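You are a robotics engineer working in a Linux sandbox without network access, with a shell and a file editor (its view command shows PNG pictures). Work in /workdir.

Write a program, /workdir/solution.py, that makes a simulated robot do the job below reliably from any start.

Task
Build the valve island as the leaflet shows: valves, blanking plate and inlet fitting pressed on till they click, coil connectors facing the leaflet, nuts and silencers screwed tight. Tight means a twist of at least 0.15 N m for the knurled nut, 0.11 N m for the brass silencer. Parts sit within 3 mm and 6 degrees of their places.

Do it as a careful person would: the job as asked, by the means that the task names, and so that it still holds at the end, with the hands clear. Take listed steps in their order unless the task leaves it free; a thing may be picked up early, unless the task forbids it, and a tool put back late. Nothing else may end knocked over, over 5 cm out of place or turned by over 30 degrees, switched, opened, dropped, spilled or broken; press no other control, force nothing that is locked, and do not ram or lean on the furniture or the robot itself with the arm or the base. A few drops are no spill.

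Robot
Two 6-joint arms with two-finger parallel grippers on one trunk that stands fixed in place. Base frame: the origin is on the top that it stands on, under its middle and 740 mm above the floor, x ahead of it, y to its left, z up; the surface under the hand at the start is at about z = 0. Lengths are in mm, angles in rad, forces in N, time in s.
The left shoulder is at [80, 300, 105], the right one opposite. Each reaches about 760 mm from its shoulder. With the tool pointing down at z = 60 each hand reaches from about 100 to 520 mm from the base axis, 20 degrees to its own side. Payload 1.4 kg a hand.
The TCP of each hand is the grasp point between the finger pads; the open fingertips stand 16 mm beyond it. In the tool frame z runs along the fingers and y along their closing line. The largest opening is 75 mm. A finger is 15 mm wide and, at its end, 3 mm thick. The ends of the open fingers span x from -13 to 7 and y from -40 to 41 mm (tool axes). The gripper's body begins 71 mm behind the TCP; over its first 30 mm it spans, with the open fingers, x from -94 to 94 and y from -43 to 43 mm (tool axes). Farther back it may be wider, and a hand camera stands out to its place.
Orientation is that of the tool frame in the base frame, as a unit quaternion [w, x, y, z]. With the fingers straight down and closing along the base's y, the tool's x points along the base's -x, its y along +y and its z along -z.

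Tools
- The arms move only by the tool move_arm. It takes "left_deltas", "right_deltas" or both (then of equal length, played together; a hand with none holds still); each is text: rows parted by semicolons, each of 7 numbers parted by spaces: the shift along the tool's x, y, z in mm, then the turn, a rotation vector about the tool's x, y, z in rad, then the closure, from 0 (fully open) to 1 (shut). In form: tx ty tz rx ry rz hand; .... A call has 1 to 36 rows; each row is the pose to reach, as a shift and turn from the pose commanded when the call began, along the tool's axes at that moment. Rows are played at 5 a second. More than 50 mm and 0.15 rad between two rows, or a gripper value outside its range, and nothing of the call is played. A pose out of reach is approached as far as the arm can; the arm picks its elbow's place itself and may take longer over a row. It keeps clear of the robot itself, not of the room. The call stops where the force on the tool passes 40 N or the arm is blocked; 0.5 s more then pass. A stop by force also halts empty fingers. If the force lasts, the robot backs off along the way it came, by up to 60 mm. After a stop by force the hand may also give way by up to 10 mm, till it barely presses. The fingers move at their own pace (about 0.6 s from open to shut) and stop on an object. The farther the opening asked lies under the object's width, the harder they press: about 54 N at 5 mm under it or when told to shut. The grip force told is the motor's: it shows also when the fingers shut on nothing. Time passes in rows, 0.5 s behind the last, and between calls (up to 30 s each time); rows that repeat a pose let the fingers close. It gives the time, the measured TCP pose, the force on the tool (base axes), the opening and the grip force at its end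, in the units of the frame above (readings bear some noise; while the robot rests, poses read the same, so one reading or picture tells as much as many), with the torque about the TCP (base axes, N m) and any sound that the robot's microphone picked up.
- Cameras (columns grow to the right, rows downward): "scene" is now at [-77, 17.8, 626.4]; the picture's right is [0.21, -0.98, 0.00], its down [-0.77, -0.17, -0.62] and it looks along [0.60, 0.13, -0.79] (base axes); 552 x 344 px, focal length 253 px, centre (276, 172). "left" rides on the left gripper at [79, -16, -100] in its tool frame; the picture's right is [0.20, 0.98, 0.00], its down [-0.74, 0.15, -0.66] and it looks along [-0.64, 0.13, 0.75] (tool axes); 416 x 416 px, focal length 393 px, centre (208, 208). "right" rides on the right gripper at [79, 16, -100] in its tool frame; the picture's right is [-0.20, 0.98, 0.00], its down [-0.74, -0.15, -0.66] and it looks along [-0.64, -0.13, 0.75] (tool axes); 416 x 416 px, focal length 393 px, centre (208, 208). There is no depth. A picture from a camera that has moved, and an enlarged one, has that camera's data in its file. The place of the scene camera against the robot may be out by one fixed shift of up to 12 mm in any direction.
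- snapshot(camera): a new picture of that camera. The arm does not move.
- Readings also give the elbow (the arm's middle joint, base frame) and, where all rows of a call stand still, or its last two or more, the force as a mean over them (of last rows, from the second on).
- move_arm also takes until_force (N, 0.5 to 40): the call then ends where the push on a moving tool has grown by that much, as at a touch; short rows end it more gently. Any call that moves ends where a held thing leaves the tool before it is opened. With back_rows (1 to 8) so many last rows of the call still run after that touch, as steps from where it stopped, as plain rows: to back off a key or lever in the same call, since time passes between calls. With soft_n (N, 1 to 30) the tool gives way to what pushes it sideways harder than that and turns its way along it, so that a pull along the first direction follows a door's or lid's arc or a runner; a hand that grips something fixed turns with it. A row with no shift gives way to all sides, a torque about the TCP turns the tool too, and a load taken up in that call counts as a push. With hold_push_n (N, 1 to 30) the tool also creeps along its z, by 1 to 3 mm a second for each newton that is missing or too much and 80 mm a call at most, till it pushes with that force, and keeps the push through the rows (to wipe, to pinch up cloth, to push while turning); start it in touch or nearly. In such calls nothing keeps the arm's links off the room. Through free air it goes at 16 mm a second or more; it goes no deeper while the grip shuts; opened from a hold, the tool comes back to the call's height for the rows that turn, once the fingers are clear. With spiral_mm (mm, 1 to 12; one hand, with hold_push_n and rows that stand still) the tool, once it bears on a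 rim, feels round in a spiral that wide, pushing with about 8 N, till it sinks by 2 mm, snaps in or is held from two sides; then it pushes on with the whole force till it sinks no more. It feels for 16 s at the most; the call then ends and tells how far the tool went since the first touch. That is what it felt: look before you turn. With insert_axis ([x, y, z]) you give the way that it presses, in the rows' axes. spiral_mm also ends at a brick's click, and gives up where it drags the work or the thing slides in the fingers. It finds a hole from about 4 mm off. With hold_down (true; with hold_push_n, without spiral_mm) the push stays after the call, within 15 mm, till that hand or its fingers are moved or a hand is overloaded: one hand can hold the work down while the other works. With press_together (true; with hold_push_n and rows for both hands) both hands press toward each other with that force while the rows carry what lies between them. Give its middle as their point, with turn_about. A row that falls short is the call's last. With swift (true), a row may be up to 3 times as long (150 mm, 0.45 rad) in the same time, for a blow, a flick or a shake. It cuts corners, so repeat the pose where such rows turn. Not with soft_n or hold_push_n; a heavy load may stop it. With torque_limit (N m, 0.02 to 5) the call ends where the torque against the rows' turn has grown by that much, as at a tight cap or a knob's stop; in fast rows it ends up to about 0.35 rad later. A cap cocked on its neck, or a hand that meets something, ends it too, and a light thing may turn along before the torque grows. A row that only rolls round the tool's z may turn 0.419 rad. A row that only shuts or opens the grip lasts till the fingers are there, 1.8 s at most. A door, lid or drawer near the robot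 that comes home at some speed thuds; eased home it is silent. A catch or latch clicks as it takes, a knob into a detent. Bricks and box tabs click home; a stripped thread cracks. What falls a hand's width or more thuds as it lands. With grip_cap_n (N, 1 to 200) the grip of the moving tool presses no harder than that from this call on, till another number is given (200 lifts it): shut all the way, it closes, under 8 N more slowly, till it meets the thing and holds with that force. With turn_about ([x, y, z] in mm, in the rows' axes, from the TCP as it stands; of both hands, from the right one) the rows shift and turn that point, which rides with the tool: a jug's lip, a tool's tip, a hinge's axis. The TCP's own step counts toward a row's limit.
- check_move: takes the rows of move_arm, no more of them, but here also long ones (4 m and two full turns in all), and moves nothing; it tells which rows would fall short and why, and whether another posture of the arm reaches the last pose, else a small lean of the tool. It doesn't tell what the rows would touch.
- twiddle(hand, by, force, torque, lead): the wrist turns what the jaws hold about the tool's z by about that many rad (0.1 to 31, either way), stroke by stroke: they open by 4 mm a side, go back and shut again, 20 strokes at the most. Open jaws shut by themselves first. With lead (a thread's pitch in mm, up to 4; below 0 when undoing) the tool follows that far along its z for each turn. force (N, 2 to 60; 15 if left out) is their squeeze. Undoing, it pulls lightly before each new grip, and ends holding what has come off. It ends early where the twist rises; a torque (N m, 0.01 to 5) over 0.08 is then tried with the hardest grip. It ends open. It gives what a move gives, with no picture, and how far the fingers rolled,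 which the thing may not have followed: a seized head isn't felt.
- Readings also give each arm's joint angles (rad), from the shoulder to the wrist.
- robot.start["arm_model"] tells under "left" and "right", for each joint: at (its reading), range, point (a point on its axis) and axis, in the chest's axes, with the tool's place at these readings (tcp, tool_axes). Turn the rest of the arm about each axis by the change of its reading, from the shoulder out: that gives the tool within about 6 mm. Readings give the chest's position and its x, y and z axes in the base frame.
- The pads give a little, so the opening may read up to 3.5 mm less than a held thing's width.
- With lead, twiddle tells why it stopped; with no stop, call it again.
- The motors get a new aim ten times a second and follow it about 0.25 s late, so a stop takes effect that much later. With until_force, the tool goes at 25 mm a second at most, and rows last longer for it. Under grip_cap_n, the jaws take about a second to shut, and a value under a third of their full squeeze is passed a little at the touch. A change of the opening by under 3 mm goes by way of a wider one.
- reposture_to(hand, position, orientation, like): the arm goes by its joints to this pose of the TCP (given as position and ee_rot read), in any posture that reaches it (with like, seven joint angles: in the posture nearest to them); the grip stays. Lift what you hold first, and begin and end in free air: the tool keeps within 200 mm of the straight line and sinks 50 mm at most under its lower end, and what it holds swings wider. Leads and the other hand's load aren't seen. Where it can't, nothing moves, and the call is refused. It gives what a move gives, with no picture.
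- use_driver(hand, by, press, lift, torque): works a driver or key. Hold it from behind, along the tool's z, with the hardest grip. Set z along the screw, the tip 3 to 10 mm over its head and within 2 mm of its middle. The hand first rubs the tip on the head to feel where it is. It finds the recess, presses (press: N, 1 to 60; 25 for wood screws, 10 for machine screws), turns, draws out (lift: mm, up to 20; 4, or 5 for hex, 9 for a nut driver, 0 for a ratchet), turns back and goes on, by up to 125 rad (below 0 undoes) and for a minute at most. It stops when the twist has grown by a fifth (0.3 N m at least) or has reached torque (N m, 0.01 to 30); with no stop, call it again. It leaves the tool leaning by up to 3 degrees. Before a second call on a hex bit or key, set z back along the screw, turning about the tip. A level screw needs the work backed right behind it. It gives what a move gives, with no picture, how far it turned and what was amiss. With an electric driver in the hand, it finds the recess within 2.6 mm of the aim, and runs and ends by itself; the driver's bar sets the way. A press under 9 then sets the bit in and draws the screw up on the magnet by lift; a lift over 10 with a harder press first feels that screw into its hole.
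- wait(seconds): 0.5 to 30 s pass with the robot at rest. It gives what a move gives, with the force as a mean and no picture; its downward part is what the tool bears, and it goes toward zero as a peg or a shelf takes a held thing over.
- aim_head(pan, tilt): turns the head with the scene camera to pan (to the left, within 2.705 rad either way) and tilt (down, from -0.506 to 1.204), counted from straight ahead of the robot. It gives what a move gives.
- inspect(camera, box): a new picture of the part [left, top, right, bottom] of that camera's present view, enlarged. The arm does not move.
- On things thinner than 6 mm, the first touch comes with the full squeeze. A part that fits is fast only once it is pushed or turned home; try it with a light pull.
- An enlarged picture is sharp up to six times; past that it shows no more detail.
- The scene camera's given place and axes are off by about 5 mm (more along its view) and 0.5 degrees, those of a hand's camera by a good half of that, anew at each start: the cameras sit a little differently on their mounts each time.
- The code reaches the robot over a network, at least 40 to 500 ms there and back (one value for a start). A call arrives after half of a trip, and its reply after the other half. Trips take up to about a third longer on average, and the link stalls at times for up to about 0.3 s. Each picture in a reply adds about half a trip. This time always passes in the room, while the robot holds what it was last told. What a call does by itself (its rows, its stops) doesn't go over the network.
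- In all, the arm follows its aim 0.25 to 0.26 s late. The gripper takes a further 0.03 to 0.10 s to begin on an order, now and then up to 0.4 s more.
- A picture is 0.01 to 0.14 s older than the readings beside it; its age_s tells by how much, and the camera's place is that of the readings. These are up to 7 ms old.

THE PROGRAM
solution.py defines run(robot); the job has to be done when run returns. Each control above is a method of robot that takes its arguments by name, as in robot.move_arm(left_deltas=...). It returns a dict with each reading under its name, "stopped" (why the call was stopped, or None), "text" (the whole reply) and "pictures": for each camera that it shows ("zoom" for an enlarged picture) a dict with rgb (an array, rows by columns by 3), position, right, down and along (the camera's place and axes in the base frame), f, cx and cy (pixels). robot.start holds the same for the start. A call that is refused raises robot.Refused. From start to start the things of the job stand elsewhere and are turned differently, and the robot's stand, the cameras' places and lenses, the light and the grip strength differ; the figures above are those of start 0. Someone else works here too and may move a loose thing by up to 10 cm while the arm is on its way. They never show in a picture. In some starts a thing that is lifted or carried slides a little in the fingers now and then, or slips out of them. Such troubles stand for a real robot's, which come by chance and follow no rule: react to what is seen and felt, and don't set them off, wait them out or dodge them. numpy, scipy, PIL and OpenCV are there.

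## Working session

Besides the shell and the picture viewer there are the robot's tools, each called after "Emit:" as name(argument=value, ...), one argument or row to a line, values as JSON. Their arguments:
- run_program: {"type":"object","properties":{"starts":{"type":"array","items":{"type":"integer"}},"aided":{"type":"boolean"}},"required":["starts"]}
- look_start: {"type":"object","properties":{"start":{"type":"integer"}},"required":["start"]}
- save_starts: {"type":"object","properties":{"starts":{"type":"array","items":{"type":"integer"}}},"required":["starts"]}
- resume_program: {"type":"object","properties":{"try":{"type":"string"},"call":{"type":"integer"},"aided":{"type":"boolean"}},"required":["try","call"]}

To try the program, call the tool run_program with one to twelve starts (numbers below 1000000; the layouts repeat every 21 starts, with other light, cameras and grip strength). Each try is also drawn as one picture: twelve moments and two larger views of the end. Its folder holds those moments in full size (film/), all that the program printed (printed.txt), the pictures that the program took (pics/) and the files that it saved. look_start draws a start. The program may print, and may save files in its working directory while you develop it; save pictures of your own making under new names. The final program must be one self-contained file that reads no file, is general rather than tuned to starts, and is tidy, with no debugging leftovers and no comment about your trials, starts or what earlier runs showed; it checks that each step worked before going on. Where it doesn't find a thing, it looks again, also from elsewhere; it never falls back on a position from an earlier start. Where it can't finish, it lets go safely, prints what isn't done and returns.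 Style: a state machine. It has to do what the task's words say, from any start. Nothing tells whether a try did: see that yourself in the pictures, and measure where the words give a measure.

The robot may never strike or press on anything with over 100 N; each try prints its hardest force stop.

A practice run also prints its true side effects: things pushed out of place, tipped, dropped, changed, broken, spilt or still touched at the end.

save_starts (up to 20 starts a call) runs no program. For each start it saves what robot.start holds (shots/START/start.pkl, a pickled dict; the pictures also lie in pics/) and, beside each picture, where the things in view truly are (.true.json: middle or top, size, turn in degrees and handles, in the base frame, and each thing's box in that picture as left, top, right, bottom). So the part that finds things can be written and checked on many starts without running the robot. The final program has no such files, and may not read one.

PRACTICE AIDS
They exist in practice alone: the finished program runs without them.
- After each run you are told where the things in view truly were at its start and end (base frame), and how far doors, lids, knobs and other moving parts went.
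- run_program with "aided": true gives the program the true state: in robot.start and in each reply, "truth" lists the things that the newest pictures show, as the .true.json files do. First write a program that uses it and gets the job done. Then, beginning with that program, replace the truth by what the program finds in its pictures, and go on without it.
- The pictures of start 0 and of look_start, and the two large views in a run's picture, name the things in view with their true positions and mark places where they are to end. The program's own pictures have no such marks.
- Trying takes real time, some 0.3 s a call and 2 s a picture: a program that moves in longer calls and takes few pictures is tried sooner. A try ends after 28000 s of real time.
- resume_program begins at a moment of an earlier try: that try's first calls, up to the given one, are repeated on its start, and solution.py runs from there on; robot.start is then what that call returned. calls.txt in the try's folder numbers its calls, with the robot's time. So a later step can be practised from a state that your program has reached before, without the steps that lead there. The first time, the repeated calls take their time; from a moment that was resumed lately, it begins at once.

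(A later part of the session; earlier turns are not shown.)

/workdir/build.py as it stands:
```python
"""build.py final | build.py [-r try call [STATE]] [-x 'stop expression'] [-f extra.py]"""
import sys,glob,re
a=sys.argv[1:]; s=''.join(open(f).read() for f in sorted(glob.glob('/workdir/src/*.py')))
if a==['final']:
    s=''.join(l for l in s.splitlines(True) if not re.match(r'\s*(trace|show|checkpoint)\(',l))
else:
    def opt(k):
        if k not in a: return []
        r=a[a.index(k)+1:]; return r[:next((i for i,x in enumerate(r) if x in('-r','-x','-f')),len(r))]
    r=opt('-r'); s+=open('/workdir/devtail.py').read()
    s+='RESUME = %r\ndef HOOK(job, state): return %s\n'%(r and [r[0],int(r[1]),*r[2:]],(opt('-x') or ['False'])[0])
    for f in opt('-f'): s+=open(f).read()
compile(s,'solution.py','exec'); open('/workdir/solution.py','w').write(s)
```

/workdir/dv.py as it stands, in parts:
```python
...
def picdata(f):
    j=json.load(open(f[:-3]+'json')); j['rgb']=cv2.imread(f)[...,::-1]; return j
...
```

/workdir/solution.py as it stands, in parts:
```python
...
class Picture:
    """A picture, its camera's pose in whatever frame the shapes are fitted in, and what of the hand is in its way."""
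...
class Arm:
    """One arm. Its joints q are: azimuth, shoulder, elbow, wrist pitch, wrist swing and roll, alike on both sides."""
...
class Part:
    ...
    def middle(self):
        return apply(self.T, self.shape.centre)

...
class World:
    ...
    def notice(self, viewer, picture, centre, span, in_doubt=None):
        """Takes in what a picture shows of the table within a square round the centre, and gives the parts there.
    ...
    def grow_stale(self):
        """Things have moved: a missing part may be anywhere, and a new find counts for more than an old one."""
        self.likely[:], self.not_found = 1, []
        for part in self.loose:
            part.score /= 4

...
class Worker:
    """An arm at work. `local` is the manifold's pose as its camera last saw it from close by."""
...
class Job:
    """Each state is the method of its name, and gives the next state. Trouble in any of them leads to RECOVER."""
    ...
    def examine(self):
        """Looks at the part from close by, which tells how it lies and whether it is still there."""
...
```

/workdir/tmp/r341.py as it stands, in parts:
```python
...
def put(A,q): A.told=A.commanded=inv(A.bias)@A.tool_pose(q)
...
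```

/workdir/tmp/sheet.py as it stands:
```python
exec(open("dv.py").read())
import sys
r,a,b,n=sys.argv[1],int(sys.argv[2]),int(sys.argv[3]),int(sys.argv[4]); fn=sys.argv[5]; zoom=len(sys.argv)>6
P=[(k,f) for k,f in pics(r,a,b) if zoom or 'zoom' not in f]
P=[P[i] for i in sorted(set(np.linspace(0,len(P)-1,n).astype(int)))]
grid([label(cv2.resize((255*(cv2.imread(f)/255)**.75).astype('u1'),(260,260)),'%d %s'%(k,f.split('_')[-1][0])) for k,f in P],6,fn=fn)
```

```bash
cd /workdir; python3 build.py final; python3 lint.py; cp solution.py bak/final_055.py; rm -rf bak/src_055; cp -r src bak/src_055; diff solution.py bak/final_053.py | head -60
cat >> solution.py <<'EOF'


class _Enough(BaseException):
    pass


class _Counted:
    def __init__(self, robot):
        self.robot, self.start, self.Refused, self.n = robot, robot.start, robot.Refused, 0

    def __getattr__(self, name):
        self.n += 1
        if self.n > 215:
            raise _Enough
        return getattr(self.robot, name)


def run(robot):
    counted = _Counted(robot)
    job = Job(counted)
    for name in ("examine", "push", "fetch", "set_down", "search", "insert"):
        def wrapped(name=name, f=getattr(job, name)):
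            p = job.pushed if name == "push" else job.part
            print(counted.n, name, p and (p.kind, p.middle.round(), round(float(p.T[2, 2]), 1)))
            return f()
        setattr(job, name, wrapped)
    with contextlib.suppress(_Enough):
        job.run()
EOF
python3 -m py_compile solution.py
```

```text
unused local seen_edges eye
unused local hides eye
unused local hides grow
3004 lines; longest 130 0
49 sine, cosine = norm(axis), (np.trace(R) - 1) / 2
2040 # The tool starts at a pose and moves by a step. Where it can't get down behind the part, it rides on its far edge.
2472 print(f"Trouble in {state.name}: {trouble}")
2995 print("The arm could not be parked:", trouble)
2999 print(f"Catches heard to hold: {self.world.catches}. Tight: {', '.join(twists) or 'nothing'}.")
3000 print("Not done: " + ", ".join(undone) if undone else "The valve island is built.")
0
1294c1294
<     checked = spaced = stray = shoved = False
---
>     checked = spaced = stray = False
1517c1517
<         self.astray, self.catches, self.vain_looks = set(), 0, []
---
>         self.astray, self.catches = set(), 0
2624,2627d2623
<         shoved = [p for p in world.loose if p.shoved]
<         if shoved:
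<             self.part, shoved[0].shoved = shoved[0], False
<             return State.EXAMINE
2690,2696c2686,2691
<         tried = [eye for place, eye in self.world.vain_looks if norm(place - point) < 25]
<         if len(tried) < 3:
<             with contextlib.suppress(NoWay):
<                 self.worker.face(point, part=part, unlike=tried)
<                 return self.arm, self.arm.picture()
<         self.park(self.arm, self.arm.drawn_in if tried or abs(bearing(self.arm, point)) > 1 else None)
<         return self.head, self.head.picture(point, 130)
---
>         try:
>             self.worker.face(point, part=part)
>             return self.arm, self.arm.picture()
>         except NoWay:
>             self.park(self.arm, self.arm.drawn_in if abs(bearing(self.arm, point)) > 1 else None)
>             return self.head, self.head.picture(point, 130)
2718d2712
<             world.vain_looks.append((part.middle, picture.eye))
2753c2747
<         part.T, part.shoved = shift(*push.step) @ part.T, True
---
>         part.T = shift(*push.step) @ part.T
```

Emit:
run_program(
  starts=[348,341],
)

```text
start 348: the program ran to its end; ended at 470 s after 215 calls; force stops 0; side effects: none; picture: runs/056_start348/film.png
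truly, at the start (base frame, mm): solenoid coil middle [189.0, 86.0, 14.0], turned -86.0 degrees; solenoid coil middle [243.0, 239.0, 14.0], turned 96.0 degrees; solenoid coil middle [351.0, 70.0, 14.0], turned -71.0 degrees; solenoid coil middle [365.0, -156.0, 14.0], turned 155.0 degrees; blue valve middle [379.0, 493.0, 33.0], turned 15.0 degrees; knurled nut middle [120.0, -30.0, 8.0], turned -1.0 degrees; red valve middle [332.0, 321.0, 33.0], turned -131.0 degrees; knurled nut middle [479.0, 166.0, 8.0], turned -68.0 degrees; green valve middle [651.0, 332.0, 33.0], turned -19.0 degrees; knurled nut middle [155.0, -70.0, 8.0], turned 25.0 degrees; yellow valve middle [780.0, 536.0, 33.0], turned 60.0 degrees; knurled nut middle [252.0, 28.0, 8.0], turned -178.0 degrees; brass silencer middle [699.0, 397.0, 22.0], turned -70.0 degrees; brass silencer middle [303.0, -30.0, 22.0], turned -172.0 degrees; blue inlet fitting middle [472.0, 387.0, 20.0], turned 91.0 degrees; blanking plate middle [538.0, 460.0, 8.0], turned 92.0 degrees
truly, at the end (base frame, mm): solenoid coil middle [365.0, -156.0, 14.0], turned 155.0 degrees; knurled nut middle [120.0, -30.0, 8.0], turned -1.0 degrees; knurled nut middle [479.0, 166.0, 8.0], turned -68.0 degrees; green valve middle [651.0, 332.0, 33.0], turned -19.0 degrees; knurled nut middle [155.0, -70.0, 8.0], turned 25.0 degrees; brass silencer middle [534.0, 336.0, 53.0], turned -113.0 degrees; leaflet middle [703.0, 36.0, 133.0], turned -131.0 degrees
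49 search None
49 examine ('coil', array([347.,  73.,  14.]), 1.0)
52 examine ('silencer', array([694., 401.,  21.]), 1.0)
55 push ('silencer', array([699., 403.,  22.]), 1.0)
68 examine ('silencer', array([566., 417.,  24.]), 1.0)
72 examine ('yellow', array([775., 539.,  33.]), 1.0)
75 examine ('blue', array([373., 496.,  33.]), 1.0)
78 fetch ('blue', array([370., 496.,  32.]), 1.0)
93 push ('yellow', array([779., 547.,  33.]), 1.0)
105 set_down ('blue', array([373., 498.,  31.]), 1.0)
114 examine ('blue', array([369., 497.,  33.]), 1.0)
117 examine ('yellow', array([637., 448.,  39.]), 1.0)
120 examine ('silencer', array([300., -29.,  21.]), 1.0)
123 fetch ('silencer', array([302., -29.,  21.]), 1.0)
137 insert ('silencer', array([300., -31.,  23.]), 1.0)

start 341: the program ran to its end; ended at 353 s after 215 calls; force stops 0; side effects: none; picture: runs/056_start341/film.png
truly, at the start (base frame, mm): solenoid coil middle [726.0, -427.0, 14.0], turned 108.0 degrees; solenoid coil middle [784.0, -383.0, 14.0], turned 77.0 degrees; solenoid coil middle [416.0, -126.0, 14.0], turned 58.0 degrees; solenoid coil middle [549.0, -457.0, 14.0], turned 89.0 degrees; blue valve middle [333.0, 43.0, 33.0], turned 20.0 degrees; knurled nut middle [346.0, -46.0, 8.0], turned -172.0 degrees; red valve middle [314.0, -340.0, 33.0], turned 70.0 degrees; knurled nut middle [691.0, -339.0, 8.0], turned 100.0 degrees; green valve middle [394.0, 178.0, 33.0], turned -72.0 degrees; knurled nut middle [584.0, -120.0, 8.0], turned 24.0 degrees; yellow valve middle [226.0, -121.0, 33.0], turned -52.0 degrees; knurled nut middle [485.0, -196.0, 8.0], turned -99.0 degrees; brass silencer middle [258.0, -258.0, 22.0], turned -91.0 degrees; brass silencer middle [419.0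, -390.0, 22.0], turned 53.0 degrees; blue inlet fitting middle [400.0, -313.0, 20.0], turned 174.0 degrees; blanking plate middle [132.0, 114.0, 8.0], turned -15.0 degrees
truly, at the end (base frame, mm): solenoid coil middle [593.0, -400.0, 14.0], turned 107.0 degrees; solenoid coil middle [416.0, -126.0, 14.0], turned 58.0 degrees; blue valve middle [333.0, 43.0, 33.0], turned 20.0 degrees; knurled nut middle [346.0, -46.0, 8.0], turned -172.0 degrees; red valve middle [314.0, -340.0, 33.0], turned 70.0 degrees; green valve middle [394.0, 178.0, 33.0], turned -72.0 degrees; knurled nut middle [584.0, -120.0, 8.0], turned 24.0 degrees; yellow valve middle [185.0, -18.0, 33.0], turned 0.0 degrees; knurled nut middle [485.0, -196.0, 8.0], turned -99.0 degrees; brass silencer middle [301.0, -103.0, 53.0], turned 29.0 degrees; brass silencer middle [419.0, -390.0, 22.0], turned 53.0 degrees; blue inlet fitting middle [400.0, -313.0, 20.0], turned 174.0 degrees
54 search None
54 examine ('yellow', array([ 225., -134.,   33.]), 1.0)
57 fetch ('yellow', array([ 222., -130.,   34.]), 1.0)
71 set_down ('yellow', array([ 222., -130.,   34.]), 1.0)
80 examine ('yellow', array([179., -25.,  33.]), 1.0)
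83 examine ('coil', array([ 722., -442.,   14.]), 1.0)
86 push ('coil', array([ 723., -442.,   14.]), 1.0)
100 examine ('coil', array([ 586., -416.,   17.]), 1.0)
104 examine ('coil', array([ 780., -398.,   14.]), 1.0)
107 push ('coil', array([ 786., -400.,   14.]), 1.0)
122 examine ('coil', array([ 654., -560.,   18.]), 1.0)
126 push ('coil', array([ 667., -548.,   14.]), 1.0)
138 examine ('coil', array([ 526., -533.,   16.]), 1.0)
142 examine ('silencer', array([ 258., -272.,   21.]), 1.0)
145 fetch ('silencer', array([ 251., -268.,   21.]), 1.0)
158 insert ('silencer', array([ 253., -270.,   21.]), 1.0)
207 examine ('silencer', array([ 421., -406.,   22.]), 1.0)
210 fetch ('silencer', array([ 412., -402.,   21.]), 1.0)
```

```bash
cd /workdir; cp bak/final_055.py solution.py; tail -5 solution.py
```

```text
        print("Not done: " + ", ".join(undone) if undone else "The valve island is built.")


def run(robot):
    Job(robot).run()
```

```bash
cd /workdir; ./py tmp/sheet.py 056_start348 68 125 12 tmp/b.png z
cat tmp/r341.py > tmp/r341b.py; cat >> tmp/r341b.py <<'EOF'
print('--- real examine(), hand pictures always the blocked one')
Worker.travel=lambda wk,q: put(wk.arm,q)
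Worker.set_opening=lambda *a: None
blocked=Picture(picdata(P[856])); blocked.rgb=blocked.rgb*0+np.uint8(np.median(blocked.rgb[200:260,10:80].reshape(-1,3),0))
Arm.picture=lambda *a: blocked
j.head.picture=lambda *a: hp
for A in w.arms: A.calibrated=True; A.table=j.head.table
j.worker=Worker(w.arms[0],w)
for i in range(5):
    if not any(p.kind=='coil' for p in w.loose): w.grow_stale(); w.notice(j.head,hp,c,120)
    j.part=[p for p in w.loose if p.kind=='coil'][0]
    if j.part.checked: print('checked'); break
    print(j.examine(),len(w.vain_looks))
EOF
timeout 100 ./py tmp/r341b.py 2>&1 | tail -8; TO=100 ./dall 5 12; cmp solution.py bak/final_055.py && echo final; grep -n "trace(\|show(\|open(\|_Counted\|^import\|^from" solution.py
```

```text
('right', np.float64(7.3986143034663066), np.int64(44), np.False_, np.float64(0.75))
--- real examine(), hand pictures always the blocked one
State.SEARCH 1
Traceback (most recent call last):
  File "/workdir/tmp/r341b.py", line 42, in <module>
    j.part=[p for p in w.loose if p.kind=='coil'][0]
           ~~~~~~~~~~~~~~~~~~~~~~~~~~~~~~~~~~~~~~^^^
IndexError: list index out of range
5 25s done 16 moves 27 coi0w> PUSH:coi@681/t60/136r PUSH:coi@733/t68/200r CAL greO0>
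12 49s done 16 moves 24 blu40s> PUSH:yel@758/t68/192r gre50s coi0w> coi-10(1)> CAL
final
6:import collections
7:import contextlib
8:import enum
9:import functools
10:import itertools
11:import math
12:import re
14:import cv2
15:import numpy as np
49:    sine, cosine = norm(axis), (np.trace(R) - 1) / 2
```

View /workdir/tmp/b.png

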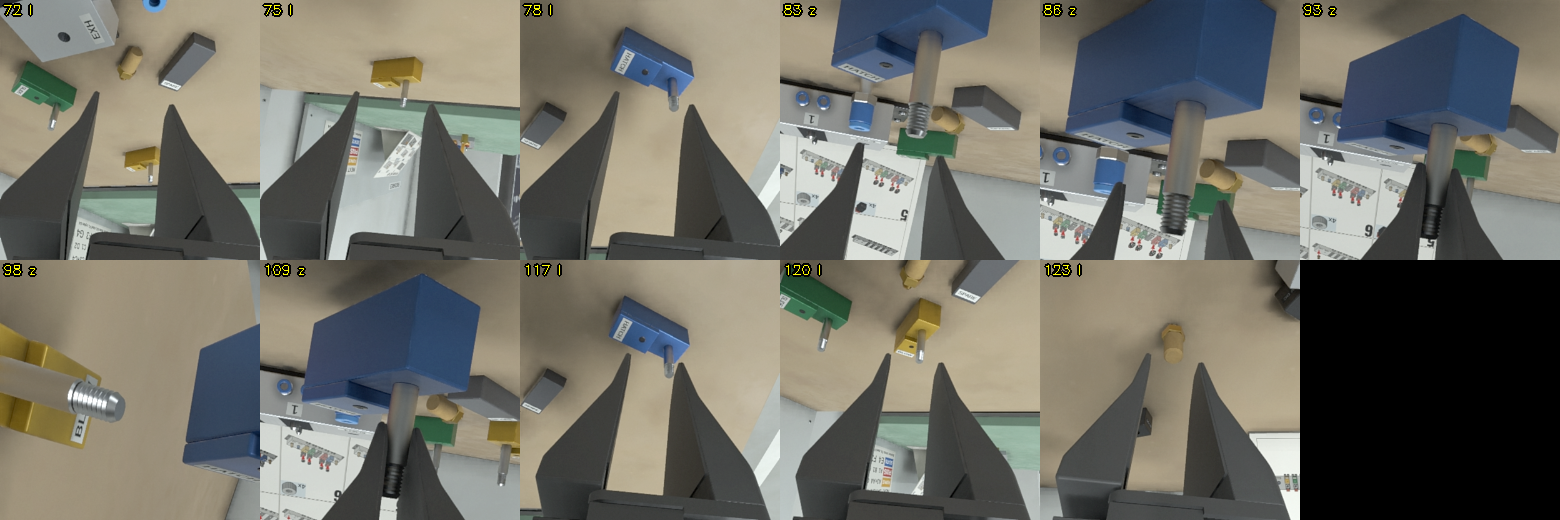

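```bash
cd /workdir; sed -i "s/: w.grow_stale(); w.notice/: w.grow_stale(); put(j.arm,j.arm.stretched); w.notice/" tmp/r341b.py; timeout 100 ./py tmp/r341b.py 2>&1 | tail -7; cmp solution.py bak/final_055.py && echo final; ./py -c "import solution; print(solution.run)"
```

```text
('right', np.float64(7.3986143034663066), np.int64(44), np.False_, np.float64(0.75))
--- real examine(), hand pictures always the blocked one
State.SEARCH 1
State.SEARCH 2
State.SEARCH 3
State.CHOOSE 3
checked
final
<function run at 0x7fecd3dc2ca0>
```

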